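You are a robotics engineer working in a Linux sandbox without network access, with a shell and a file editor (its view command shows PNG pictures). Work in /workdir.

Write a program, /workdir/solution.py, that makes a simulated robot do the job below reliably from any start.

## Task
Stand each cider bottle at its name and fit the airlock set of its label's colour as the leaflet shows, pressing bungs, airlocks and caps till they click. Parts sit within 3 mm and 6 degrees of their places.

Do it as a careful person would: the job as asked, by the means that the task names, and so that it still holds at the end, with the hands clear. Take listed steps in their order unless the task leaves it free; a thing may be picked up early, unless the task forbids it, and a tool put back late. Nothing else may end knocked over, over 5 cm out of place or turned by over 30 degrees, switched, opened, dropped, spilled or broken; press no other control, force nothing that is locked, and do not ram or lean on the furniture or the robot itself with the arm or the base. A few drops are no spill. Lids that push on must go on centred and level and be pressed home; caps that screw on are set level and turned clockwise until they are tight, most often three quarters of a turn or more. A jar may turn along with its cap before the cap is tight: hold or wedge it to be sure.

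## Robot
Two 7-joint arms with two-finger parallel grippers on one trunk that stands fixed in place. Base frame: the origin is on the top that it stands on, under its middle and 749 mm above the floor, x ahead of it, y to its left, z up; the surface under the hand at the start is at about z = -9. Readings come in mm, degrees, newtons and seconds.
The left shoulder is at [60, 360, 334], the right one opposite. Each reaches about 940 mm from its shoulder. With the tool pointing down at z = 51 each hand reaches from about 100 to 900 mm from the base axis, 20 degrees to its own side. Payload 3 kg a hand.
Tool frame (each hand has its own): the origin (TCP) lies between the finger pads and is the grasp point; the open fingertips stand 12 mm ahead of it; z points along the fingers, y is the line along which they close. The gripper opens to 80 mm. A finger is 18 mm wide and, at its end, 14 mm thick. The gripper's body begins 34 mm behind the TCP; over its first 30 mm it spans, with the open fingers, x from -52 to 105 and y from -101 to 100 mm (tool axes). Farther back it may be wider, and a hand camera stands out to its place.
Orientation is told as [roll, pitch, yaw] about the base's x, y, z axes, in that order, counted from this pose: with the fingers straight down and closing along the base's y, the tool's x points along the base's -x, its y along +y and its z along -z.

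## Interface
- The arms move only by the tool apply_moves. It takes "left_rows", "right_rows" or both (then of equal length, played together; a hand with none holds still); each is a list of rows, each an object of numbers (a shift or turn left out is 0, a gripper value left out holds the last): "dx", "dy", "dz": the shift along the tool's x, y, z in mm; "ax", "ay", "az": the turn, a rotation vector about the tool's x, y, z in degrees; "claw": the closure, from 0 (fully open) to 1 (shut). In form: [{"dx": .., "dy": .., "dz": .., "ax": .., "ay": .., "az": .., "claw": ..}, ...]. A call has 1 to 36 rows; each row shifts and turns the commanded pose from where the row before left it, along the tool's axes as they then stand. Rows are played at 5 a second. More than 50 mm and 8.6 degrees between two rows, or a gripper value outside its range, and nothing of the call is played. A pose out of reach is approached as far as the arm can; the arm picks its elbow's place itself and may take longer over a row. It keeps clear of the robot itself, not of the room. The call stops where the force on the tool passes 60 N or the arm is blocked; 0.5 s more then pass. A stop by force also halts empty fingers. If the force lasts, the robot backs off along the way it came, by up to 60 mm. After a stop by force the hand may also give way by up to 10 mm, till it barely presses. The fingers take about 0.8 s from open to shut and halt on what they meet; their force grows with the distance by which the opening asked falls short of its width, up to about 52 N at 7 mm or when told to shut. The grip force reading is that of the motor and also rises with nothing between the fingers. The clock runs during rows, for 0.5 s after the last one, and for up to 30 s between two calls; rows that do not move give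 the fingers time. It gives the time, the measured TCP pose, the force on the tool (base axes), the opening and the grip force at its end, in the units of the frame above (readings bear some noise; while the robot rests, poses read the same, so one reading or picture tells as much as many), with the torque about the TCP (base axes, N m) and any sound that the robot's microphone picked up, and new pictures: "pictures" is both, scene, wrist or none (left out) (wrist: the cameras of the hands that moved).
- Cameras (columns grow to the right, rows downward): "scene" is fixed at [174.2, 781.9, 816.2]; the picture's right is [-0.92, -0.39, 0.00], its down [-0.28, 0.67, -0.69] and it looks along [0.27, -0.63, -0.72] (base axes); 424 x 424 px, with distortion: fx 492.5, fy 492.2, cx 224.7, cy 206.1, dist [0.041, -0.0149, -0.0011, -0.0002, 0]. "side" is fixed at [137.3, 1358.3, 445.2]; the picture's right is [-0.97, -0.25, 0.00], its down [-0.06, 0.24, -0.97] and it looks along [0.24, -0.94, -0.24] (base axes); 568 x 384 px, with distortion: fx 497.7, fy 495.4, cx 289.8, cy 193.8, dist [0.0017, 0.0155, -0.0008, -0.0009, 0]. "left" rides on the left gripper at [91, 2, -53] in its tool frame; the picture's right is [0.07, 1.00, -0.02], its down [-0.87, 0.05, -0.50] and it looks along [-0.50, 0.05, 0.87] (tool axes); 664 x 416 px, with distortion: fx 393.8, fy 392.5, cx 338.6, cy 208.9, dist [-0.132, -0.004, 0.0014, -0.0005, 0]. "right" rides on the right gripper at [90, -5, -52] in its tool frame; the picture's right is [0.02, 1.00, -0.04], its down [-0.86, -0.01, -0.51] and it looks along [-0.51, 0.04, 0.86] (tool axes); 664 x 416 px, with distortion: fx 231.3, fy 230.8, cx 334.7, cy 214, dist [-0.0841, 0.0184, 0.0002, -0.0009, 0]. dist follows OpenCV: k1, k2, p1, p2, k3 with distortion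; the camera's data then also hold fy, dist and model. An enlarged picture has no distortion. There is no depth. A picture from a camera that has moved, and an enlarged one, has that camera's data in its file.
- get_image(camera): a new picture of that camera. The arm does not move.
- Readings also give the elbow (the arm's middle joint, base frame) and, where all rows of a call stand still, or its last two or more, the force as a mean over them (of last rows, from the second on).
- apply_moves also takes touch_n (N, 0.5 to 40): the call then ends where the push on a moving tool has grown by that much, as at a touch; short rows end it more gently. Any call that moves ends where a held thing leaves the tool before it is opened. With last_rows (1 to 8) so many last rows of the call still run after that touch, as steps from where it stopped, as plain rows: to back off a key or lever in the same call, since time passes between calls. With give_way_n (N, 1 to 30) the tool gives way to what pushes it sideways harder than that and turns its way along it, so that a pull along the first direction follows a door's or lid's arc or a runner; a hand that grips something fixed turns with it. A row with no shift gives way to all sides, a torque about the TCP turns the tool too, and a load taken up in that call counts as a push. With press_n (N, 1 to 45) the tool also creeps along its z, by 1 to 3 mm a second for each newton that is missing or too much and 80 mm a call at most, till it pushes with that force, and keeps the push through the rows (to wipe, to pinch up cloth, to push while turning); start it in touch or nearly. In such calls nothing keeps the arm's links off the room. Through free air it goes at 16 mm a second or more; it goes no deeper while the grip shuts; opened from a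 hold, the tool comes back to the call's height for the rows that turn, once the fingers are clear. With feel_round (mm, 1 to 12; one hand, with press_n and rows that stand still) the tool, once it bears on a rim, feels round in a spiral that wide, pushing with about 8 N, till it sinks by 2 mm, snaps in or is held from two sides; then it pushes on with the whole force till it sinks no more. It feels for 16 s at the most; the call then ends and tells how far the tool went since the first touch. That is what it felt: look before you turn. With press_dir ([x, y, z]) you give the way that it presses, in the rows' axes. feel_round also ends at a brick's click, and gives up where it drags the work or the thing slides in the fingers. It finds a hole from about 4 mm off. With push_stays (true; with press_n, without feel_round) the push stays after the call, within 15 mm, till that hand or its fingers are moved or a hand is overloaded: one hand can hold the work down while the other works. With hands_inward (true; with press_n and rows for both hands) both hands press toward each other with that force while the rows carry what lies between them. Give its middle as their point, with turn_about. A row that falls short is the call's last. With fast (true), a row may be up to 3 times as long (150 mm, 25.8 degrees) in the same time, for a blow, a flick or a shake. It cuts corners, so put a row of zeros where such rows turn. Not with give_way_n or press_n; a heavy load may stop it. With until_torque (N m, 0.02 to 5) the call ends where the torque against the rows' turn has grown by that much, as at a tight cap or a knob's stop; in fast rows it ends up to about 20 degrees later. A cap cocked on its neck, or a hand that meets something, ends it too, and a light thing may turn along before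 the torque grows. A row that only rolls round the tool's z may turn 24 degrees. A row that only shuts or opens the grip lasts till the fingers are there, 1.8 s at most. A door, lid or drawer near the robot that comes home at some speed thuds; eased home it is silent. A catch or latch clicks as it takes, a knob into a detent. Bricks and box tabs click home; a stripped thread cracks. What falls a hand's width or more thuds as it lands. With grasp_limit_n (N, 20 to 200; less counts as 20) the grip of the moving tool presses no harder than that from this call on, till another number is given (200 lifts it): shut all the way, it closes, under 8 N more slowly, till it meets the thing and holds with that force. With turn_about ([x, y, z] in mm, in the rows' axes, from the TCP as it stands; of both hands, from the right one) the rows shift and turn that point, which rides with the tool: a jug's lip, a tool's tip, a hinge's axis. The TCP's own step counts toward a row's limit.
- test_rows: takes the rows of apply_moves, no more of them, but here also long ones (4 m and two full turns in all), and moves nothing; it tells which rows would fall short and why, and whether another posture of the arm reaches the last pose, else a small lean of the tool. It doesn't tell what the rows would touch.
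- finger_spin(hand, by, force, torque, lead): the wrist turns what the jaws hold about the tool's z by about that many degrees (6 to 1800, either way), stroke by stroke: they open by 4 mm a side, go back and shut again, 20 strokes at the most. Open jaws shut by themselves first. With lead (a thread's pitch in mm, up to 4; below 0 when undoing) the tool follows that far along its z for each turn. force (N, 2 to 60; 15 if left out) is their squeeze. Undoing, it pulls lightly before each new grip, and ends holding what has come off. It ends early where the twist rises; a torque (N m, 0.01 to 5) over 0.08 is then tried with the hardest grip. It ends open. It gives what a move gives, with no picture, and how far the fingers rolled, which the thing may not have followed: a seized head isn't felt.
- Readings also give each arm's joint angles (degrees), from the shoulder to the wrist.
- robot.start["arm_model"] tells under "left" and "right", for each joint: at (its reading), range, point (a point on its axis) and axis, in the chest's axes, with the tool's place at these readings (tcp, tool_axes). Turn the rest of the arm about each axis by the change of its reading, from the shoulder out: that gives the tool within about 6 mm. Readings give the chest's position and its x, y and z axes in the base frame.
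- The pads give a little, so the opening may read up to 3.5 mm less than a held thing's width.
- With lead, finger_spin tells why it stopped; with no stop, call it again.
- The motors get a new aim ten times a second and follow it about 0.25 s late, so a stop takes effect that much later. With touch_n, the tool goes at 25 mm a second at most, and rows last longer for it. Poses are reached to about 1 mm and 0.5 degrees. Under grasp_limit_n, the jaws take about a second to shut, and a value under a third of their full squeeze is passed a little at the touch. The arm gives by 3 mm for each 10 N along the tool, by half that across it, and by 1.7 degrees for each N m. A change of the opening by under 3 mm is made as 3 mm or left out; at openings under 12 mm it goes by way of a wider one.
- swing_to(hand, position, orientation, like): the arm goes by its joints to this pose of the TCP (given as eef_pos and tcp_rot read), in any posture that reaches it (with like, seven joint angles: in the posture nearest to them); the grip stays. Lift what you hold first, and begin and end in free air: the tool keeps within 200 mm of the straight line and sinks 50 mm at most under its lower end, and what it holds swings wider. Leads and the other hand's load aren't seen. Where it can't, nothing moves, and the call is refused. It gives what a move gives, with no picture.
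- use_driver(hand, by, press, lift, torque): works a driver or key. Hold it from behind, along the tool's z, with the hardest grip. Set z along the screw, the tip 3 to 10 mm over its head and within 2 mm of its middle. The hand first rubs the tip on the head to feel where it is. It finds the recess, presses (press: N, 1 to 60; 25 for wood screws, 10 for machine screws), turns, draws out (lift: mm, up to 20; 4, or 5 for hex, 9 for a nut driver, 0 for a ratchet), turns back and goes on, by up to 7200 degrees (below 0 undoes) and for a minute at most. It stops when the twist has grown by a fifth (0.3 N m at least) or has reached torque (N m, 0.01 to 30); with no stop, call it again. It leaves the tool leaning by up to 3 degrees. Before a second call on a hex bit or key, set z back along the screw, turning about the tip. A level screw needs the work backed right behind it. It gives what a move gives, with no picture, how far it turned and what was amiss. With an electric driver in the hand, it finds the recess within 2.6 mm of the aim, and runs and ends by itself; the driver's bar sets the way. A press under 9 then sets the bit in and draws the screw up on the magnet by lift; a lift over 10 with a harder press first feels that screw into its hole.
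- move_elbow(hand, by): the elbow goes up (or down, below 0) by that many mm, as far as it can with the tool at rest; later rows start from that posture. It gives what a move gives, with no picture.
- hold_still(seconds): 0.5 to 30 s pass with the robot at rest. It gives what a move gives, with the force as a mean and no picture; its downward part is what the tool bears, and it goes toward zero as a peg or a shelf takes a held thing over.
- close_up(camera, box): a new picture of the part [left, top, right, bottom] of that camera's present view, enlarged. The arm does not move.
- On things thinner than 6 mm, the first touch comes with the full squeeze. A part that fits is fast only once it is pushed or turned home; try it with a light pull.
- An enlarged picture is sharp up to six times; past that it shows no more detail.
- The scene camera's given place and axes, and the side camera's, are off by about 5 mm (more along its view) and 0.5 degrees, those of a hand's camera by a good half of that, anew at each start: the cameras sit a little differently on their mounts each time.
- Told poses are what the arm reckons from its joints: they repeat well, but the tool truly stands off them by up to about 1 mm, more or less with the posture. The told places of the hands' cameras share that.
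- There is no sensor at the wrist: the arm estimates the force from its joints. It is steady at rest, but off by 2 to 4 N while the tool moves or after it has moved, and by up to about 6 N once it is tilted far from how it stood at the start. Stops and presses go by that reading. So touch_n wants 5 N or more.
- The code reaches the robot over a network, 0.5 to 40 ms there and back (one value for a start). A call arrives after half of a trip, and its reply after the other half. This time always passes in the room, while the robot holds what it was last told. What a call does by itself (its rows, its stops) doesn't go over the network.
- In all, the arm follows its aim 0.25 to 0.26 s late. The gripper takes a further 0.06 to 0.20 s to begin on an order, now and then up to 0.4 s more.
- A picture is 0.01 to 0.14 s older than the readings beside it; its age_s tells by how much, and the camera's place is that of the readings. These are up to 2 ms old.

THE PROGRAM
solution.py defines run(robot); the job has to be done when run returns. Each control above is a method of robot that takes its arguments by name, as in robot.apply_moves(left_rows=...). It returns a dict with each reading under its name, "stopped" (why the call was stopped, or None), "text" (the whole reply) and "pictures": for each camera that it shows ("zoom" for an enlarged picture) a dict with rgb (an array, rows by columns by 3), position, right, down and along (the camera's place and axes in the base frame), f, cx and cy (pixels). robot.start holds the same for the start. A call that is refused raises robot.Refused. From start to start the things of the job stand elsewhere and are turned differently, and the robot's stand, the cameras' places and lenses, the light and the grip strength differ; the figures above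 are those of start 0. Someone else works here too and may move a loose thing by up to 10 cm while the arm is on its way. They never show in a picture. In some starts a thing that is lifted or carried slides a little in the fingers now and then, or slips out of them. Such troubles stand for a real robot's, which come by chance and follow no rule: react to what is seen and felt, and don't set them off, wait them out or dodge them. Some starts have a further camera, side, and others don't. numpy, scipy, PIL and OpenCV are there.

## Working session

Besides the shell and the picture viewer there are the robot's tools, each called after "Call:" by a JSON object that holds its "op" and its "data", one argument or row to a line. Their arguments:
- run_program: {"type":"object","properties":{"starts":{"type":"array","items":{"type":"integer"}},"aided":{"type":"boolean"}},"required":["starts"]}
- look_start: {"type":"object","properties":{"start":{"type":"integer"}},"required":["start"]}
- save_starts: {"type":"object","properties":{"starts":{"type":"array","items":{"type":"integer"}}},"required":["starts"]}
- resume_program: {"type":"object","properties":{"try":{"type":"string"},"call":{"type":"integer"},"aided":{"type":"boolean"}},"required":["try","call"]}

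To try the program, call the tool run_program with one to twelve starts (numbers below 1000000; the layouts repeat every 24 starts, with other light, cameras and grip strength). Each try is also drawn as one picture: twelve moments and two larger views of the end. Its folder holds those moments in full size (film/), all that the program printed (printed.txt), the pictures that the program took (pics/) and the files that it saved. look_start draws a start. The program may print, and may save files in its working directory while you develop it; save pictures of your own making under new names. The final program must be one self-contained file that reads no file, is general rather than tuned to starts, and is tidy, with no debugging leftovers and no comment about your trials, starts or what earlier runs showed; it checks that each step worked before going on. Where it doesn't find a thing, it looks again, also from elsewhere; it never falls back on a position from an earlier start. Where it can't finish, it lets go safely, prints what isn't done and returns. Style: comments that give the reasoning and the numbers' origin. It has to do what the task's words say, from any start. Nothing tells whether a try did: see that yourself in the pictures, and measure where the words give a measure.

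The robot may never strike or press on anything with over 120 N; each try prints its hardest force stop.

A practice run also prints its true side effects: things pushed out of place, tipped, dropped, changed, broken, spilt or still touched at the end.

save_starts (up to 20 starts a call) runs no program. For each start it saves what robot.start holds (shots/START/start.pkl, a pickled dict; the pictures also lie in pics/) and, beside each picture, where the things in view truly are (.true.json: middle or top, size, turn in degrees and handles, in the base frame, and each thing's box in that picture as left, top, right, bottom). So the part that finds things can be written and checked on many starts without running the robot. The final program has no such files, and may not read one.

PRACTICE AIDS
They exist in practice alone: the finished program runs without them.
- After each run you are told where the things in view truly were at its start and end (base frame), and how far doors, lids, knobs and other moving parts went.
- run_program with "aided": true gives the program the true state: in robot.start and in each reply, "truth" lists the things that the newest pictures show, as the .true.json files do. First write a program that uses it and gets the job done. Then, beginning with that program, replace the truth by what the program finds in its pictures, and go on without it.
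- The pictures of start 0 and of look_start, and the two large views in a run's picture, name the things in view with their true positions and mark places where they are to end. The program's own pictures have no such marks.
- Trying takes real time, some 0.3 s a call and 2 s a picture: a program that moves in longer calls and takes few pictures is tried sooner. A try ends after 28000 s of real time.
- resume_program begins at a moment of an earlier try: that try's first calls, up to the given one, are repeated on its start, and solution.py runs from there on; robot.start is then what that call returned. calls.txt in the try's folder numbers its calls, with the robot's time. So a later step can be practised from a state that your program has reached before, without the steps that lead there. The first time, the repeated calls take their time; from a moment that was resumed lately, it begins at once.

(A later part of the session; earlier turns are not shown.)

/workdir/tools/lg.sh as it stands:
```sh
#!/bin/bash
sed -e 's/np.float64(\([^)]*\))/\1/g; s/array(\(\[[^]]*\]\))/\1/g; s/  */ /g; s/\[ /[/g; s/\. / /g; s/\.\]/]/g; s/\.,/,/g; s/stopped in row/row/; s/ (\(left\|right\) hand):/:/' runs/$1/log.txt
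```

```bash
cd /workdir; bash tools/lg.sh 040_start5024 | tail -n +251 | grep -v '^ [0-9]* apply' | cut -c1-170 | head -150
```

```text
#64 load yellow bottle [0.3 0.2 -0.9] 0.1 0.89 | err [-0.1 -0.1 -0.4] prior [-0.1 0.3 -1.4] tilt -0
#65 caddy [0.3 -0.2 0.1] 1.0 
#66 touch [0.3 -0.6 1.2] 
#67 measure yellow bottle [0.3 -0.8 0.1] 0 0.84 | err [-0.1 0.6 -0.9] prior [-0.4 1.4 -1 ] tilt 0
#68 done yellow bottle home 
#69 plan green bottle right 3.8 -90 [520 -280 65.3] 
#70 measure green bottle [0 0.5 0 ] 0 0.74 | err [-0.3 1 -0.1] prior [-0.3 0.6 -0.1] tilt 1
#71 load green bottle [-1.2 0.3 -0.1] 0.8 0.69 | err [-0.2 -0.3 -0.4] prior [-0.5 0.9 -0.5] tilt 1
#72 load green bottle [0.8 -0.1 0.2] 1.1 0.72 | err [-0.3 0.1 -1 ] prior [-0.1 -0 -1.8] tilt -0
#73 plan green bottle right 1.6 0 None 
#74 measure green bottle [8.5 -0.9 -0 ] 0 0.28 | err [2.5 3.1 -111.7] prior [-6 4 -111.7] tilt 90
Setback with the green bottle: the green bottle is not where it was.
#75 search green bottle 1 0.59 [587.4 -473.8 23.1] [1 0 0] 
#76 examine green bottle 3 0.3 [577.8 -459.6 40.2] [-0.7 -0.3 -0.6] 
#77 search green bottle 2 0.41 [749.8 -341.6 23.1] [0.9 0.3 0 ] 
#78 examine green bottle 3 0.26 [715.8 -352.6 23.3] [0.2 -0.9 0.3] 
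#79 search green bottle 2 0.4 [712.4 -208.7 23.1] [-0.5 -0.9 0 ] 
#80 examine green bottle 3 0.28 [729.1 -200 40.4] [0 0.6 0.8] 
#81 search green bottle 2 0.38 [702.9 -235.6 23.1] [0.2 1 0 ] 
#82 examine green bottle 3 0.24 [688.1 -265.5 1.6] [0.3 0.5 -0.8] 
#83 search green bottle 3 0.42 [273.4 -453.4 23.1] [-1 0.1 0 ] 
#84 examine green bottle 3 0.4 [327.6 -460.5 22.7] [0.9 -0.3 -0.3] 
#85 search green bottle 3 0.26 [554.9 -470.5 23.1] [0.1 1 0 ] 
#86 examine green bottle 3 0.35 [574.8 -511.4 33.4] [-0.1 -0.9 0.3] 
#87 search green bottle 4 0.37 [565.7 -94 65.3] [0 0 1] 
#88 examine green bottle 3 0.34 [564.2 -116.5 41.5] [0.1 -0.3 -1 ] 
#89 search green bottle 4 0.23 [599.9 -475.8 65.3] [0 0 1] 
#90 examine green bottle 3 0.38 [598.5 -476.5 62.8] [-0 -0 1] 
#91 search green bottle 4 0.22 [719.3 -204.7 23.1] [0.4 0.9 0 ] 
#92 examine green bottle 3 0.25 [708.5 -210.9 42.2] [-0.8 -0.5 0.3] 
#93 search green bottle 5 0.23 [545.2 -456 23.1] [-1 0 0] 
#94 examine green bottle 3 0.34 [562.4 -489.2 62.7] [-0.3 -1 -0 ] 
#95 search green bottle 6 0.28 [675.4 -392.4 23.1] [0.5 -0.9 0 ] 
#96 examine green bottle 3 0.26 [648.1 -396.4 46.8] [-0 -0.6 -0.8] 
#97 search green bottle 7 0.55 [561.7 9.9 65.3] [0 0 1] 
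#98 examine green bottle 3 0.34 [562.3 8.5 65.3] [0 0 1] 
#99 search green bottle 7 0.23 [426.5 -50.3 23.1] [-1 0 0] 
#100 examine green bottle 3 0.27 [437.4 -58.3 18.9] [0.7 -0.6 0.4] 
#101 search green bottle 8 0.23 [571.3 -75.6 23.1] [1 0.1 0 ] 
#102 examine green bottle 3 0.36 [570.4 -96.2 -4.1] [-0.3 -0 -0.9] 
#103 search green bottle 9 0.25 [68.3 -213.9 65.3] [0 0 1] 
#104 examine green bottle 2 0.44 [66.3 -215.4 67.7] [-0 -0 1] 
#105 search green bottle 14 0.37 [241.7 236.3 65.3] [0 0 1] 
#106 examine green bottle 3 0.23 [261.1 230.5 69.4] [-0.3 0.8 -0.6] 
Setback with the green bottle: the green bottle is nowhere to be seen.
#107 search green bottle 1 0.5 [402.9 -455.6 23.1] [-1 0.1 0 ] 
#108 examine green bottle 3 0.32 [436.2 -481.2 25.1] [-0.6 -0 0.8] 
#109 search green bottle 2 0.35 [555.2 -91.2 23.1] [0.2 -1 0 ] 
#110 examine green bottle 3 0.31 [562 -91.9 -11.3] [0.3 -0 -1 ] 
#111 search green bottle 2 0.32 [565.6 -92.4 23.1] [1 0 0] 
#112 examine green bottle 3 0.32 [554.7 -104 28.2] [0.1 -0.3 -1 ] 
#113 search green bottle 2 0.23 [358 -318.6 23.1] [-0.8 -0.5 0 ] 
#114 examine green bottle 3 0.28 [366.4 -330.9 52.8] [-0.6 -0.8 0 ] 
#115 search green bottle 3 0.74 [444.9 -467.9 23.1] [-1 0 0] 
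#116 examine green bottle 3 0.41 [434.1 -477.9 -5.7] [-0.5 -0.3 -0.8] 
#117 search green bottle 3 0.58 [274.3 -103.9 23.1] [-0.8 0.5 0 ] 
#118 examine green bottle 3 0.28 [319.8 -148.8 34.1] [0.3 -0.5 -0.8] 
#119 search green bottle 3 0.34 [568.2 -98.3 65.3] [0 0 1] 
#120 examine green bottle 3 0.29 [563.7 -104.2 50.6] [-0.8 0 0.6] 
#121 search green bottle 3 0.22 [319.6 -368 65.3] [0 0 1] 
#122 examine green bottle 3 0.34 [320.4 -396.4 75.6] [0.6 -0.6 -0.6] 
#123 search green bottle 4 0.87 [576.9 -475.8 23.1] [-1 0 0] 
#124 examine green bottle 3 0.34 [586.4 -464.7 30.1] [0.8 -0.3 -0.6] 
#125 search green bottle 4 0.31 [550.3 -449.3 23.1] [1 0.2 0 ] 
#126 examine green bottle 3 0.34 [555 -491.8 37 ] [0.3 -1 0 ] 
#127 search green bottle 5 0.23 [599.6 -319.8 23.1] [-0.9 0.3 0 ] 
#128 examine green bottle 3 0.31 [610.6 -297 43 ] [-0.1 0.3 -1 ] 
#129 search green bottle 7 0.53 [563.7 9.9 65.3] [0 0 1] 
#130 examine green bottle 3 0.4 [565.1 10.1 66 ] [-0 0 1] 
#131 search green bottle 7 0.24 [274.4 -68.1 65.3] [0 0 1] 
#132 examine green bottle 3 0.36 [275.2 -69.5 64.8] [-0 0 1] 
#133 search green bottle 8 0.45 [553.7 -69.2 23.1] [0.2 -1 0 ] 
#134 examine green bottle 3 0.34 [555.2 -50.3 74.7] [0 -0.8 0.6] 
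#135 search green bottle 10 0.23 [187.6 -462.1 65.3] [0 0 1] 
#136 examine green bottle 3 0.38 [148.2 -493.5 61.4] [-0.6 -0.7 -0.3] 
#137 search green bottle 13 0.39 [637.6 129.9 23.1] [-1 -0.2 0 ] 
#138 examine green bottle 3 0.31 [672.7 140.2 21 ] [-0.3 -0 -1 ] 
Setback with the green bottle: the green bottle is nowhere to be seen.
#139 search green bottle 0 0.53 [551.3 -91.2 23.1] [0.2 -1 0 ] 
#140 examine green bottle 3 0.29 [543 -46.8 6.8] [-0.3 1 -0 ] 
#141 search green bottle 1 0.51 [402.7 -456.1 23.1] [-1 0 0] 
#142 examine green bottle 3 0.33 [410.4 -479.4 67 ] [0.8 -0 0.6] 
#143 search green bottle 2 0.34 [340 -410 23.1] [0.3 -1 0 ] 
#144 examine green bottle 3 0.35 [349.5 -416.7 57.6] [0.9 -0.3 -0.3] 
#145 search green bottle 2 0.28 [605 -92.4 23.1] [1 0 0] 
#146 examine green bottle 3 0.31 [597.7 -54.5 54.2] [0 0.8 0.6] 
#147 search green bottle 2 0.24 [383.6 -245.1 23.1] [0.2 -1 0 ] 
#148 examine green bottle 3 0.27 [382.1 -239.5 5.8] [-0.3 -0.7 -0.6] 
#149 search green bottle 2 0.24 [638.2 -117 23.1] [0.9 -0.3 0 ] 
#150 examine green bottle 3 0.2 [608 -76.4 54.9] [0.3 0.5 0.8] 
#151 search green bottle 3 0.74 [454.8 -467.9 23.1] [-1 0 0] 
#152 examine green bottle 3 0.44 [455.5 -468.1 22.4] [-1 0 0] 
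#153 search green bottle 3 0.32 [563.6 -119.1 23.1] [0.2 -1 0 ] 
#154 examine green bottle 3 0.33 [571 -100.6 41.7] [0.3 -0 -1 ] 
#155 search green bottle 4 0.68 [599.3 -479.7 23.1] [1 0 0] 
#156 examine green bottle 3 0.33 [596.8 -521.2 17.5] [-0.1 -1 0.3] 
#157 search green bottle 4 0.37 [567.6 -91.9 65.3] [0 0 1] 
#158 examine green bottle 3 0.37 [567.9 -91.6 64.4] [-0 -0 1] 
#159 search green bottle 10 0.25 [294.6 -456.1 23.1] [-1 0 0] 
#160 examine green bottle 3 0.38 [292.8 -457.4 25.7] [-1 0 -0] 
#161 search green bottle 10 0.25 [188.6 -451.9 23.1] [-1 0.1 0 ] 
#162 examine green bottle 3 0.36 [214.2 -487.8 52.6] [0 -1 0] 
#163 search green bottle 11 0.32 [309.7 39.8 65.3] [0 0 1] 
#164 examine green bottle 3 0.3 [310.1 38.9 63 ] [-0 -0 1] 
#165 search green bottle 13 0.4 [637.3 127.9 23.1] [-1 -0.1 0 ] 
#166 examine green bottle 3 0.27 [666.9 137.1 43.5] [-0.6 -0.6 -0.6] 
Setback with the green bottle: the green bottle is nowhere to be seen.
#167 search green bottle 2 0.57 [557.2 -89.3 23.1] [0.2 -1 0 ] 
#168 examine green bottle 3 0.32 [553.6 -77.1 11 ] [0.3 -1 -0 ] 
#169 search green bottle 2 0.49 [402.9 -455.7 23.1] [-1 0.1 0 ] 
#170 examine green bottle 3 0.33 [400.2 -477.9 30.7] [-0.6 0 0.8] 
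#171 search green bottle 2 0.35 [604 -71.8 23.1] [0.9 0.3 0 ] 
#172 examine green bottle 3 0.32 [584.7 -96.7 26.2] [0.2 -0.3 -0.9] 
#173 search green bottle 3 0.25 [495.1 -462 23.1] [1 0 0] 
#174 examine green bottle 3 0.31 [457.1 -485 41.1] [0.3 -0 1 ] 
#175 search green bottle 4 0.26 [551.5 -458 23.1] [1 0 0] 
#176 examine green bottle 3 0.33 [543.6 -493.1 44.7] [-0.4 -0.9 0.3] 
#177 search green bottle 10 0.24 [185.7 -462.1 65.3] [0 0 1] 
#178 examine green bottle 3 0.39 [192.4 -502.1 75.9] [-0.1 -0.9 -0.3] 
Setback with the green bottle: the green bottle is nowhere to be seen.
#179 plan yellow bung right 0.7 0 None 
#180 measure yellow bung [0.2 0.4 0 ] 0 0.67 | err [0.2 0.4 -1 ] prior [0 0 -1] tilt 0
Setback with the yellow bung: the hand did not get down to the yellow bung.
#181 search yellow bung 0 0.52 [338.2 -13.6 5.7] [-0.7 -0.6 0.4] 
#182 examine yellow bung 3 0.28 [328.1 -15.6 12.1] [0.3 -0.9 -0.2] 
#183 search yellow bung 2 0.44 [332.2 283.4 5.7] [-0.7 -0.6 0.4] 
#184 examine yellow bung 3 0.27 [341.5 297.9 42.2] [0.7 0.4 0.6] 
#185 search yellow bung 2 0.26 [188.2 105.4 6 ] [0 0 1] 
#186 examine yellow bung 3 0.77 [188 104.9 6.1] [-0 -0 1] 
#187 plan yellow bung right 0.7 0 None 
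#188 measure yellow bung [-1.8 6.1 -0 ] 0 0.35 | err [-1.8 5.9 -0.9] prior [-0 -0.1 -0.9] tilt 0
Setback with the yellow bung: the yellow bung is not where it was.
#189 search yellow bung 0 0.59 [338 -15.1 5.7] [-0.9 0.1 0.4] 
#190 examine yellow bung 3 0.3 [336.8 -13.2 5.3] [-1 0.1 0.2] 
#191 search yellow bung 2 0.44 [326 273.9 6 ] [0 0 1] 
#192 examine yellow bung 3 0.28 [332.2 285.1 43.1] [0.9 0.3 -0.4] 
#193 search yellow bung 2 0.26 [188 104.9 6 ] [0 0 1] 
#194 examine yellow bung 3 0.8 [188 104.7 6.4] [-0 -0 1] 
#195 plan yellow bung right 0.8 0 None 
#196 measure yellow bung [-0.4 0.2 0 ] 0 0.71 | err [-0.3 -0.1 -0.5] prior [0 -0.3 -0.6] tilt 0
Setback with the yellow bung: the hand did not get down to the yellow bung.
#197 search yellow bung 0 0.59 [336.7 -16.1 5.7] [-0.9 0.1 0.4] 
#198 examine yellow bung 3 0.31 [329.2 -16.1 14.8] [-0.1 0.8 -0.6] 
#199 search yellow bung 2 0.43 [325.7 272.9 6 ] [0 0 1] 
#200 examine yellow bung 3 0.25 [332.4 285.1 44.9] [0.7 0.5 0.4] 
#201 search yellow bung 2 0.24 [394.7 201.9 5.7] [0.9 0.3 0.4] 
#202 examine yellow bung 3 0.28 [385.4 190.9 44.6] [-0.6 0.8 -0.3] 
#203 search yellow bung 2 0.23 [310.7 241.9 5.7] [-0.9 -0.1 0.4] 
#204 examine yellow bung 3 0.26 [301.1 243.1 42.8] [0.6 -0.2 -0.7] 
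#205 search yellow bung 4 0.34 [189 105 6] [0 0 1] 
```

```bash
cd /workdir; cat src/80_job.py
```

```text
# ---------------------------------------------------------------------------------------------
# The job
# ---------------------------------------------------------------------------------------------

STEPS = ("bottle", "bung", "airlock", "bell", "cap")  # in the leaflet's order
GRIP_FORCES = {"bottle": 200, "bung": 25, "airlock": 30, "bell": 20, "cap": 20}  # rubber and thin plastic give
PUSH_OPENINGS = {"bung": 0, "airlock": 16, "cap": 0}  # what clicks; the tips have to straddle the open cup
LEAST_AGREEMENT = 0.45  # opaque parts give 0.8 to 1, clear ones 0.55 or more, wrong things under 0.4
# In its seat, an airlock shows little but its clear cup; a bare rim gives up to 0.5 for the bung or cap that it lacks.
SEATED_AGREEMENTS = {"bottle": 0.45, "bung": 0.7, "airlock": 0.35, "bell": 0.45, "cap": 0.7}
PATIENCE = 14  # attempts at one part before it is given up


class Job:
    def __init__(self, robot):
        self.room = Room()
        self.hands = left, right = Hand("left", robot, self.room), Hand("right", robot, self.room)
        left.other, right.other = right, left
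        self.setbacks = (Trouble, robot.Refused)
        self.wells = {}
        self.stacks = {colour: [] for colour in COLOURS}
        self.station = None  # the last one that a hand was sent to
        self.misses = 0  # of the seat, with the present grip

    @property
    def fitted(self):
        return [part for stack in self.stacks.values() for part in stack]

    # ----- knowing where things are

    def look_round(self):
        """Map the table, calibrate both cameras on the caddy, find the parts and read the names."""
        room = self.room
        room.parts, room.caddy, room.rack = [], None, None
        for hand in self.hands:
            hand.rise(420 - hand.place[2])  # above what has not been seen yet
            hand.open(0)
            hand.camera_error = np.zeros(6)
        points, views = survey(self.hands)
        room.map_table(points)
        room.caddy, _ = find_block(room, views, CADDY_SIZE, 0.97)
        room.map_clutter(points)
        near = [picture for hand in self.hands[::-1] for picture in calibration_views(hand, room.caddy)]
        room.caddy, errors, agreement = calibrate(room.caddy, near + nearest_views(views, room.caddy.top, len(views)))
        note("calibrated", (room.caddy, errors, near), room.caddy, errors, round(agreement, 2), len(near))
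        if agreement < 0.85:  # it is 0.98 or more unless the caddy has moved between the views
            raise Trouble("the views of the caddy do not agree")
        room.table = room.caddy.at(-CADDY_SIZE * UP)[2]
        for hand, error in zip(self.hands, errors):
            hand.camera_error = error
        views, near = ([picture.corrected(errors[picture.hand]) for picture in some] for some in (views, near))
        rack, agreement = find_block(room, views, RACK_SIZE, room.caddy.scale)
        room.rack = rack if agreement > 0.55 else None
        note("rack", None, room.rack, round(agreement, 2))
        found = {}
        for kinds in (("bottle",), PUSH_OPENINGS, ("bell",)):  # large ones first, so that none is taken for a small one
            wanted = [Part(kind, "white" if kind == "bell" else colour, room.caddy.top, UP, room.caddy.scale)
                      for kind in kinds for colour in COLOURS]
            room.parts += wanted
            found |= find_parts(room, views, wanted)
        note("found", room.parts, [round(float(found.get(part, 0)), 2) for part in room.parts])
        room.map_clutter(points)
        for part in room.parts:
            if found.get(part, 0) < 0.45:  # most come out at 0.6 or more: look at the others from nearer
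                with suppress(*self.setbacks):
                    self.search(part)
        self.wells = read_names(self.hands, near)

    def search(self, part):
        """Look for a part: from three sides round where it was last seen, then all over the table."""
        room, part.state = self.room, "missing"
        last = np.append(part.middle[:2], room.table)
        elsewhere = level_grid([(130, -520), (650, 520)], 260, room.table).reshape(-1, 3)
        elsewhere = sorted(elsewhere, key=lambda spot: np.linalg.norm(spot - last))
        pictures, examined = [], []
        for number, spot in enumerate(3 * [last] + elsewhere):
            ways = offsets((330, 420), (22, 36), 180 + 120 * number + np.arange(-60, 61, 30))
            with suppress(Trouble):
                pictures.append(look_from(self.hands, spot, ways).look(spot + np.outer((-160, 160), X + Y)))
            # Opaque parts come out at 0.7 to 1, clear ones at 0.3 or more. Doubtful finds wait for more views.
            for score, pose in strays(room, pictures[-3:], part, spot):
                fresh = all(np.linalg.norm(pose.core - core) > 15 for core in examined)
                if score > (0.5 if number < 2 else 0.22) and fresh and len(examined) < 2 * len(pictures):
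                    note("search", (pictures[-1], pose), str(part), number, round(score, 2), pose.middle, pose.axis)
                    examined.append(pose.core)
                    if self.examine(part, pose):
                        return
        raise Trouble(f"the {part} is nowhere to be seen")

    def examine(self, part, guess):
        """Look closely from three sides at what may be the part; if it is, note how it rests."""
        pictures = []
        for azimuth in (180, 60, -60):
            ways = offsets((200, 280, 360), (25, 35, 45), azimuth + np.arange(-40, 41, 20))
            with suppress(Trouble):
                hand = look_from(self.hands, guess.core, ways, dislike=ways[:, 2] / 60)
                pictures.append(hand.look(guess.core + np.vstack([np.eye(3), -np.eye(3)]) * (0.7 * guess.length + 25)))
        if not pictures:
            return False
        agreement, pose = any_pose(guess, pictures)
        note("examine", (pictures, guess, pose), str(part), len(pictures), round(agreement, 2), pose.middle, pose.axis)
        if agreement > LEAST_AGREEMENT and self.room.is_vacant(pose, shoving=agreement > 0.6):
            for shoved in self.room.in_place_of(pose):
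                shoved.state = "missing"
            part.foot, part.axis, part.state = pose.foot, pose.axis, "loose"
        return part.state == "loose"

    def sight(self, hand, part):
        """Measure a resting part from close by; gives whether it is there."""
        picture = hand.look(part.surroundings(12)).without(hand.loads)
        starts = [part] + [replace(part, foot=part.foot + shift) for shift in 7 * circle(UP, 60)]
        pose, agreement = best_fit(starts, picture, np.diag([3, 3, 0.4]), 5 * UP[None])
        note("measure", (picture, part, pose), str(part), pose.middle - part.middle, 0, round(agreement, 2))
        there = agreement > (SEATED_AGREEMENTS[part.kind] if part.state == "fitted" else LEAST_AGREEMENT)
        if there:
            part.foot, part.axis = pose.foot, pose.axis
        return there

    def sight_below(self, hand, part):
        """Sight while hovering. With the camera right over the fingers they are in the way, so the hand draws back."""
        place, back = hand.place, hand.place - 45 * hand.axes[:, 2]
        if hand.axes[2, 0] < 0.55 or hand.travel_gaps(hand.arm.follow(hand.posture[None], back, hand.axes))[0] < 10:
            return self.sight(hand, part)
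        hand.move(back)
        hand.rest()
        there = self.sight(hand, part)
        hand.move(place)
        return there

    def inspect(self, part, colour):
        """Look at a fitted part from other sides; if it is not there, it has to be found and fitted anew."""
        for azimuth in (90, -90):
            ways = offsets((170, 240), (20, 35), self.room.caddy.yaw + azimuth + np.arange(-60, 61, 30))
            if self.sight(look_from(self.hands, part.top, ways, self.stacks[colour]), part):
                return
        for lost in self.stacks[colour][STEPS.index(part.kind):]:
            lost.state, lost.home = "missing", False
            self.stacks[colour].remove(lost)
        raise Trouble(f"the {part} is not at its seat")

    def sight_caddy(self, hand):
        """Follow the caddy if it has been nudged; gives whether it may be there."""
        picture = hand.look().without(hand.loads + self.fitted)
        if points_in_view(self.room.caddy, picture) < 40:  # about one well's rim
            return True  # a hand that comes from the side looks over it, and touch has to tell
        caddy, agreement = fit_block(self.room.caddy, [picture], (5, 3, 2))
        note("caddy", (picture, caddy), caddy.top - self.room.caddy.top, round(agreement, 2))
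        # One view past the bottle may be 4 mm off, and feeling round finds the well from that far.
        if agreement > 0.75 and np.linalg.norm(caddy.top - self.room.caddy.top) > 4:
            self.move_caddy(caddy)
        return agreement > 0.75

    def search_caddy(self):
        """Look from both sides for where the caddy stands now, up to 10 cm from where it was."""
        old, pictures = self.room.caddy, []
        for azimuth in (90, -90):
            ways = offsets((420, 480), (10, 25), old.yaw + azimuth + np.arange(-60, 61, 30))
            pictures.append(look_from(self.hands, old.top, ways, self.room.things).look().without(self.fitted))
        caddy, agreement = fit_block(old, pictures, (10, 6, 4, 3))
        if agreement < 0.85:
            shifts = level_grid([(-100, -100), (100, 100)], 20).reshape(-1, 3)
            caddy, agreement = max((fit_block(replace(old, top=old.top + shift), pictures, (18, 12, 8, 5, 3))
                                    for shift in shifts), key=lambda fit: fit[1])
        note("search caddy", (pictures[0], caddy), caddy.top - old.top, round(agreement, 2))
        if agreement > 0.6 and np.linalg.norm(caddy.top - old.top) > 1.5:
            self.move_caddy(caddy)

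    def move_caddy(self, caddy):
        for part in self.fitted:
            part.foot = self.room.caddy.take_along(caddy, part.foot)
        self.room.caddy = caddy

    def sight_load(self, hand):
        """Measure how the part lies in the fingers; it may have slid down or swung about the jaws' line."""
        load, jaws = hand.load, hand.axes[:, 1]
        soft = load.kind != "bottle" and abs(load.axis[1]) < 0.7
        squash = Y * soft * max(1 - (hand.opening + 0.7) / grip_width(load), 0)  # the pads give by 0.7 mm
        expected = replace(load, squash=squash).carried(hand.place, hand.axes)
        depth = min((load.top - PAD_MIDDLE) @ load.axis + np.abs(load.axis) @ PAD_HALF, GRIP_DEPTHS[load.kind])
        plumb = angle_about(jaws, expected.axis, UP)
        for swings in ([], np.arange(min(plumb, 0) - 24, max(plumb, 0) + 25, 8)):
            starts = [expected.turned(turn(jaws, swing), hand.place).carried(-slide * UP, np.eye(3))
                      for swing in (0.0, *swings) for slide in np.arange(0, max(depth - 2, 1), 6)]
            picture = hand.look(np.vstack([start.surroundings(12) for start in starts]))
            pose, agreement = best_fit(starts, picture, np.diag([1.5, 0.6, 2]) @ hand.axes.T,
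                                       np.array([3 * jaws, np.cross(jaws, expected.axis)]))
            if agreement > (LEAST_AGREEMENT if load.kind == "bung" else 0.75):  # squeezed flat, a bung hardly swings
                break
        note("load", (picture, expected, pose, hand.place, hand.axes, hand.opening), str(pose), (pose.middle - expected.middle) @ hand.axes, round(angle_between(pose.axis, expected.axis), 1), round(agreement, 2))
        if agreement > LEAST_AGREEMENT:
            hand.load = pose.seen_from(hand.place, hand.axes)

    def support(self, colour):
        """The part that takes the next one; None while that is the caddy."""
        return next((part for part in self.stacks[colour][::-1] if part.kind != "bell"), None)

    def seat(self, part, colour):
        """The part as it is to end up."""
        below = self.support(colour)
        mouth = below.top if below else self.room.caddy.at(self.wells[colour] * WELL_PITCH * X)
        return replace(part, foot=mouth - SUNK[part.kind] * part.scale * UP, axis=UP)

    def release_pose(self, part, colour):
        """Where the hand lets the part go: at its seat, but the fingers cannot follow a bell into the cup."""
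        seat = self.seat(part, colour)
        if part.kind == "bell":
            seat.foot = seat.foot + UP * ((SUNK["bell"] + GRIP_DEPTHS["bell"]) * part.scale - part.length + 2)
        return seat

    # ----- handling

    def hover(self, station):
        if station.cost == np.inf:
            raise Trouble("the hand has no room there")
        self.station, hand = station, station.hand
        hand.other.park()
        if not hand.load:
            hand.open(station.opening)
        hand.swing(station.posture)
        hand.rest()
        return hand

    def take(self, station):
        hand, part = self.hover(station), station.part
        if not self.sight_below(hand, part):
            part.state = "missing"
            raise Trouble(f"the {part} is not where it was")
        place, axes = pose_for(part, station.held, station.axes)
        place[2] += lift_needed(place, axes, station.opening, self.room)
        hand.move(place + station.way, axes)
        touched = hand.move(place, axes, step=8, touch_n=12)
        if np.linalg.norm(hand.place - place) > 3:
            part.state = "missing" if touched else "loose"
            raise Trouble(f"the hand did not get down to the {part}")
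        hand.play([{"claw": 1}], grasp_limit_n=GRIP_FORCES[part.kind])
        load = part.seen_from(hand.place, hand.axes)
        hand.load = replace(load, foot=np.where(Y, station.held.foot, load.foot),  # centred by the jaws
                            axis=unit(np.where(Y, station.held.axis, load.axis)))
        part.state, self.misses = "held", 0
        hand.rise(station.way[2], station.way)
        if part.kind == "bottle" and part.lying:  # its weight may swing it down: lift it clear, and see
            hand.rise(part.length - HOVER + 20)
            hand.rest()
            self.sight_load(hand)

    def carry(self, pose, skip):
        """Hover with the load over this pose. If it has slid, the hand needs another station."""
        hand = self.station.hand
        for _ in range(3):
            self.hover(find_station(hand, pose, hand.load, skip))
            self.sight_load(hand)
            if np.linalg.norm(hand.load.foot - self.station.held.foot) < 6:
                break
        return hand

    def let_go(self, hand, pose):
        part, opening = self.room.held, grip_width(hand.load) + 11
        part.foot, part.axis, part.state, hand.load = pose.foot, pose.axis, pose.state, None
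        hand.open(opening)
        hand.rise(HOVER)

    def set_down(self, pose):
        hand = self.carry(pose, [])
        place, axes = pose_for(pose, hand.load, self.station.axes)
        hand.move(place + 15 * UP, axes, step=10)
        hand.move(place - 3 * UP, axes, step=2, touch_n=6)
        self.let_go(hand, pose)

    def put_aside(self):
        """Set down what is held at a free spot: as it would rest, or failing that as it hangs."""
        hand, part = self.station.hand, self.room.held
        hanging = replace(hand.loads[0], state="missing")
        lowest = min(hanging.spheres()[0], key=lambda point: point[2]) - 2 * UP
        poses = [(pose, 0) for pose in waiting_poses(self.room, part)]
        poses += [(hanging.carried(spot - lowest, np.eye(3)), AWKWARD) for spot in free_spots(self.room, part)]
        if not poses:
            raise Trouble(f"there is no free spot for the {part}")
        self.set_down(min(poses, key=lambda pair: find_station(hand, pair[0], hand.load, []).cost + pair[1])[0])

    def put_below(self):
        """The last resort: lower what is held until it touches something, and leave it there."""
        hand = self.station.hand
        hand.move(np.append(hand.place[:2], self.room.table), step=5, touch_n=6)
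        self.let_go(hand, replace(hand.loads[0], state="loose"))

    def fetch(self, part, colour):
        """Take the part with a grip that suits its seat, or else move it or a neighbour so that one will."""
        goal = self.release_pose(part, colour)
        for trim, grips in ((0, table_grips), (5, table_grips), (10, rough_grips), (15, rough_grips)):
            self.room.trim = trim
            station, stopover = plan_fetch(self.hands, part, goal, self.stacks[colour], grips)
            if station.cost < np.inf:
                break
        else:
            part.attempts += 3  # it is hardly worth many more
            self.search(part)  # but it may lie otherwise than it seemed to
            raise Trouble(f"no hand can get at the {part} and bring it to its place")
        note("plan", None, str(station.part), station.hand.name, round(station.cost, 1), round(np.degrees(np.arcsin(-station.held.axis[0]))), stopover and stopover.middle)
        self.take(station)
        if stopover:
            self.set_down(replace(stopover, state="missing") if grips is rough_grips else stopover)

    def insert(self, part, colour):
        self.misses += 1
        hand, support = self.carry(self.release_pose(part, colour), self.stacks[colour]), self.support(colour)
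        if not (self.sight_below(hand, support) if support else self.sight_caddy(hand)):
            raise Trouble(f"the {support or 'caddy'} is not seen where it was")
        place, axes = pose_for(self.release_pose(part, colour), hand.load, self.station.axes)
        hand.heard = ""
        hand.move(place + (min(SUNK[part.kind], 24) + 6) * UP, axes, step=8, touch_n=12)
        touched = hand.move(place - {"bottle": 5, "bell": 0}.get(part.kind, 12) * UP, axes, step=3, touch_n=8)
        note("touch", None, hand.place - place)
        # In its seat a part is stopped up to 3 mm short of home; on the rim, by nearly the seat's whole depth.
        on_rim = place[2] + np.clip(SUNK[part.kind] / 2, 5, 10)
        if hand.place[2] > on_rim:
            hand.play([{}] * 5, press_n=10, feel_round=4, press_dir=(-UP @ hand.axes).tolist())
            note("FELT", None, hand.place - place)
        part.home = "snap" in hand.heard and part.kind in PUSH_OPENINGS
        if not part.home and (hand.place[2] > on_rim or not (touched or part.kind == "bell")):
            raise Trouble(f"the {part} did not find its seat")
        seat = self.seat(part, colour)
        self.stacks[colour].append(part)
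        self.let_go(hand, replace(seat, state="fitted"))
        if part.kind not in PUSH_OPENINGS:
            hand.rest()
            part.home = self.sight_below(hand, part)
        note("done", None, str(part), "home" if part.home else "-")

    def press_home(self, part, colour):
        """Press on the part's top with the fingertips until it clicks."""
        stations = [(find_station(hand, part, held, self.stacks[colour], PUSH_OPENINGS[part.kind]), cost)
                    for held, cost in pushes(part) for hand in self.hands]
        station, _ = min(stations, key=lambda pair: pair[0].cost + pair[1] + (pair[0].hand is not self.station.hand))
        hand = self.hover(station)
        if not self.sight_below(hand, part):
            self.inspect(part, colour)
            self.hover(station)
        place, axes = pose_for(part, station.held, station.axes)
        hand.heard = ""
        hand.move(place + 14 * UP, axes, step=10, touch_n=12)
        hand.move(place - 5 * UP, axes, step=3, touch_n=8)
        note("top touch", None, hand.place - place)
        part.home = hand.press()
        hand.rise(HOVER)
        if not part.home:
            raise Trouble(f"the {part} did not click")

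    # ----- the course of the work

    def due(self):
        """The parts of the earliest step that is still open, each with the colour of its bottle."""
        tasks = []
        # The middle one first: the outer ones can still be reached from the caddy's ends.
        for colour in sorted(COLOURS, key=lambda colour: abs(self.wells[colour])):
            stack = self.stacks[colour]
            parts = [part for part in stack if not part.home] or [
                part for part in self.room.parts
                if STEPS.index(part.kind) == len(stack) and part.colour in (colour, "white") and part.state != "fitted"]
            tasks += [(part, colour) for part in parts if part.attempts < PATIENCE]
        step = min((part.kind for part, _ in tasks), key=STEPS.index, default=None)
        return [(part, colour) for part, colour in tasks if part.kind == step]

    def choose(self, tasks):
        """What has been begun, else the first that is easy: taking that one away may make room for the others."""
        for part, colour in tasks:
            if part.state != "loose":
                return part, colour
        for part, colour in tasks:
            takes = ways_to_take(self.hands, part, final_grips, [])
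            if best_take(takes, self.release_pose(part, colour), self.stacks[colour]).cost < 0.8 * AWKWARD:
                return part, colour
        return min(tasks, key=lambda task: task[0].attempts)

    def advance(self, part, colour):
        """Bring the part home, from whatever state it and the hands are in."""
        if self.room.held and (self.room.held is not part or self.misses >= 2):
            self.put_aside()
            self.search_caddy()
            if self.support(colour):
                self.inspect(self.support(colour), colour)
        # A part whose place is not known could be knocked over. Finding one may show that it has shoved another.
        for lost in 2 * self.room.parts:
            if lost.state == "missing" and (lost is part or not lost.attempts):
                lost.attempts += 2  # a search in vain is long, and counts for more
                self.search(lost)
                lost.attempts -= 2
        if part.state == "loose":
            self.fetch(part, colour)
        if part.state == "held":
            self.insert(part, colour)
        if part.state == "fitted" and not part.home:
            if part.kind in PUSH_OPENINGS:
                self.press_home(part, colour)
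            else:
                self.inspect(part, colour)
                part.home = True

    def back_off(self):
        """After a setback: note a lost load, get the hand into free air, and shun the station that failed."""
        if self.station:
            hand = self.station.hand
            hand.letdowns.append((self.station.place, self.station.axes))
            with suppress(*self.setbacks):
                hand.rest()
            if np.linalg.norm(hand.place - self.station.place) < HOVER:
                with suppress(*self.setbacks):
                    hand.rise((self.station.place + self.station.way - hand.place)[2], self.station.way)

    def work(self):
        for _ in range(3):
            try:
                self.look_round()
                break
            except self.setbacks as setback:
                print(f"Looking round: {setback}.")
        while self.wells and (tasks := self.due()):
            part, colour = self.choose(tasks)
            try:
                self.advance(part, colour)
            except self.setbacks as setback:
                print(f"Setback with the {part}: {setback}.")
                self.back_off()
            part.attempts += 1

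    def stand_clear(self):
        """Let go of what is held, take both hands away and tell what is left undone."""
        for way in 3 * [self.put_aside] + [self.put_below]:
            if self.room.held:
                self.back_off()
            if self.room.held:
                with suppress(*self.setbacks):
                    way()
        for hand in 2 * self.hands:
            with suppress(*self.setbacks):
                hand.park()
        for colour, stack in self.stacks.items():
            undone = STEPS[sum(part.home for part in stack):]
            print(f"{CIDERS[colour].title()}: " + (f"not done: {', '.join(undone)}." if undone else "done."))


def run(robot):
    job = Job(robot)
    try:
        job.work()
    finally:
        job.stand_clear()
```

```bash
cd /workdir; bash tools/lg.sh 040_start5024 > /tmp/l5024.txt; grep -n '#69 plan\|#75 search\|#179 plan\|#181 search\|#195 plan\|#197 search' /tmp/l5024.txt; sed -n "$(grep -n '#69 plan' /tmp/l5024.txt | cut -d: -f1),+22p" /tmp/l5024.txt | cut -c1-150; echo ....; sed -n "$(grep -n '#179 plan' /tmp/l5024.txt | cut -d: -f1),+12p" /tmp/l5024.txt | cut -c1-190; grep -n -i 'force' /tmp/l5024.txt | cut -c1-220 | head
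```

```text
262:#69 plan green bottle right 3.8 -90 [520 -280 65.3] 
280:#75 search green bottle 1 0.59 [587.4 -473.8 23.1] [1 0 0] 
388:#179 plan yellow bung right 0.7 0 None 
395:#181 search yellow bung 0 0.52 [338.2 -13.6 5.7] [-0.7 -0.6 0.4] 
411:#195 plan yellow bung right 0.8 0 None 
418:#197 search yellow bung 0 0.59 [336.7 -16.1 5.7] [-0.9 0.1 0.4] 
#69 plan green bottle right 3.8 -90 [520 -280 65.3] 
 918 apply r 1143.9 [321.8 197.7 188.2] F [1.4 1.4 -0.4] w 70.0 
#70 measure green bottle [0 0.5 0 ] 0 0.74 | err [-0.3 1 -0.1] prior [-0.3 0.6 -0.1] tilt 1
 927 apply r 1153.4 [440.9 267.9 77.7] F [1.6 -0.3 1.6] w 70.0 
 928 apply r 1156.0 [442.2 267.8 27.6] F [1.4 1.2 2.4] w 70.0 
 929 apply r 1157.6 [442.3 267.6 27.6] F [1.5 1.1 2.3] w 58.7 
 930 apply r 1159.1 [441.1 267.9 76.8] F [1.2 1.2 -4.3] w 58.7 
 931 apply r 1161.7 [441.5 267.1 191.4] F [1 1.8 -5.2] w 58.7 
#71 load green bottle [-1.2 0.3 -0.1] 0.8 0.69 | err [-0.2 -0.3 -0.4] prior [-0.5 0.9 -0.5] tilt 1
#72 load green bottle [0.8 -0.1 0.2] 1.1 0.72 | err [-0.3 0.1 -1 ] prior [-0.1 -0 -1.8] tilt -0
 948 apply r 1182.9 [520.1 -283.7 86.9] F [1.7 1.9 -4.3] w 58.7 
 949 apply r 1185.5 [520.7 -284.2 72.9] F [1.6 1.8 -4.3] w 58.7 row 9: TOUCH 
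 950 apply r 1186.5 [520.7 -284.2 72.7] F [1.4 1.9 -1.4] w 70.6 
 951 apply r 1188.0 [520.3 -283.3 121.5] F [0.5 1.9 -7.7] w 70.6 
#73 plan green bottle right 1.6 0 None 
 952 apply r 1192.9 [520.4 -283.3 122.7] F [1.1 2.1 -2.8] w 58.7 
#74 measure green bottle [8.5 -0.9 -0 ] 0 0.28 | err [2.5 3.1 -111.7] prior [-6 4 -111.7] tilt 90
Setback with the green bottle: the green bottle is not where it was.
#75 search green bottle 1 0.59 [587.4 -473.8 23.1] [1 0 0] 
#76 examine green bottle 3 0.3 [577.8 -459.6 40.2] [-0.7 -0.3 -0.6] 
#77 search green bottle 2 0.41 [749.8 -341.6 23.1] [0.9 0.3 0 ] 
#78 examine green bottle 3 0.26 [715.8 -352.6 23.3] [0.2 -0.9 0.3] 
#79 search green bottle 2 0.4 [712.4 -208.7 23.1] [-0.5 -0.9 0 ] 
....
#179 plan yellow bung right 0.7 0 None 
 2739 apply r 3406.6 [269.8 -723.6 464.2] F [1.8 1.6 -3.5] w 58.4 
#180 measure yellow bung [0.2 0.4 0 ] 0 0.67 | err [0.2 0.4 -1 ] prior [0 0 -1] tilt 0
 2751 apply r 3421.4 [186.9 105 70.2] F [-4.6 -1.9 -2.8] w 58.4 
 2752 apply r 3423.1 [187.3 105.6 53.4] F [-6.2 -0.4 -0.8] w 58.4 row 4: TOUCH 
Setback with the yellow bung: the hand did not get down to the yellow bung.
 2754 apply r 3425.0 [190.4 106.1 70 ] F [-2.5 1.7 -5 ] w 58.4 
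#181 search yellow bung 0 0.52 [338.2 -13.6 5.7] [-0.7 -0.6 0.4] 
#182 examine yellow bung 3 0.28 [328.1 -15.6 12.1] [0.3 -0.9 -0.2] 
#183 search yellow bung 2 0.44 [332.2 283.4 5.7] [-0.7 -0.6 0.4] 
#184 examine yellow bung 3 0.27 [341.5 297.9 42.2] [0.7 0.4 0.6] 
#185 search yellow bung 2 0.26 [188.2 105.4 6 ] [0 0 1] 
#186 examine yellow bung 3 0.77 [188 104.9 6.1] [-0 -0 1] 
415: 2897 apply r 3600.0 [188.7 106.8 52.9] F [1.6 2.6 -3.2] w 58.4 row 5: the force on the tool passed its limit at 60 N (the readings are from after the stop) 
445: 3089 apply r 3845.5 [188 106.1 52.9] F [1.5 1.6 -2.6] w 58.4 row 5: the force on the tool passed its limit at 60 N (the readings are from after the stop) 
458: 3165 apply r 3938.0 [188.8 105.1 53.9] F [2.7 2.1 -3.6] w 58.4 row 4: the force on the tool passed its limit at 60 N (the readings are from after the stop) 
```

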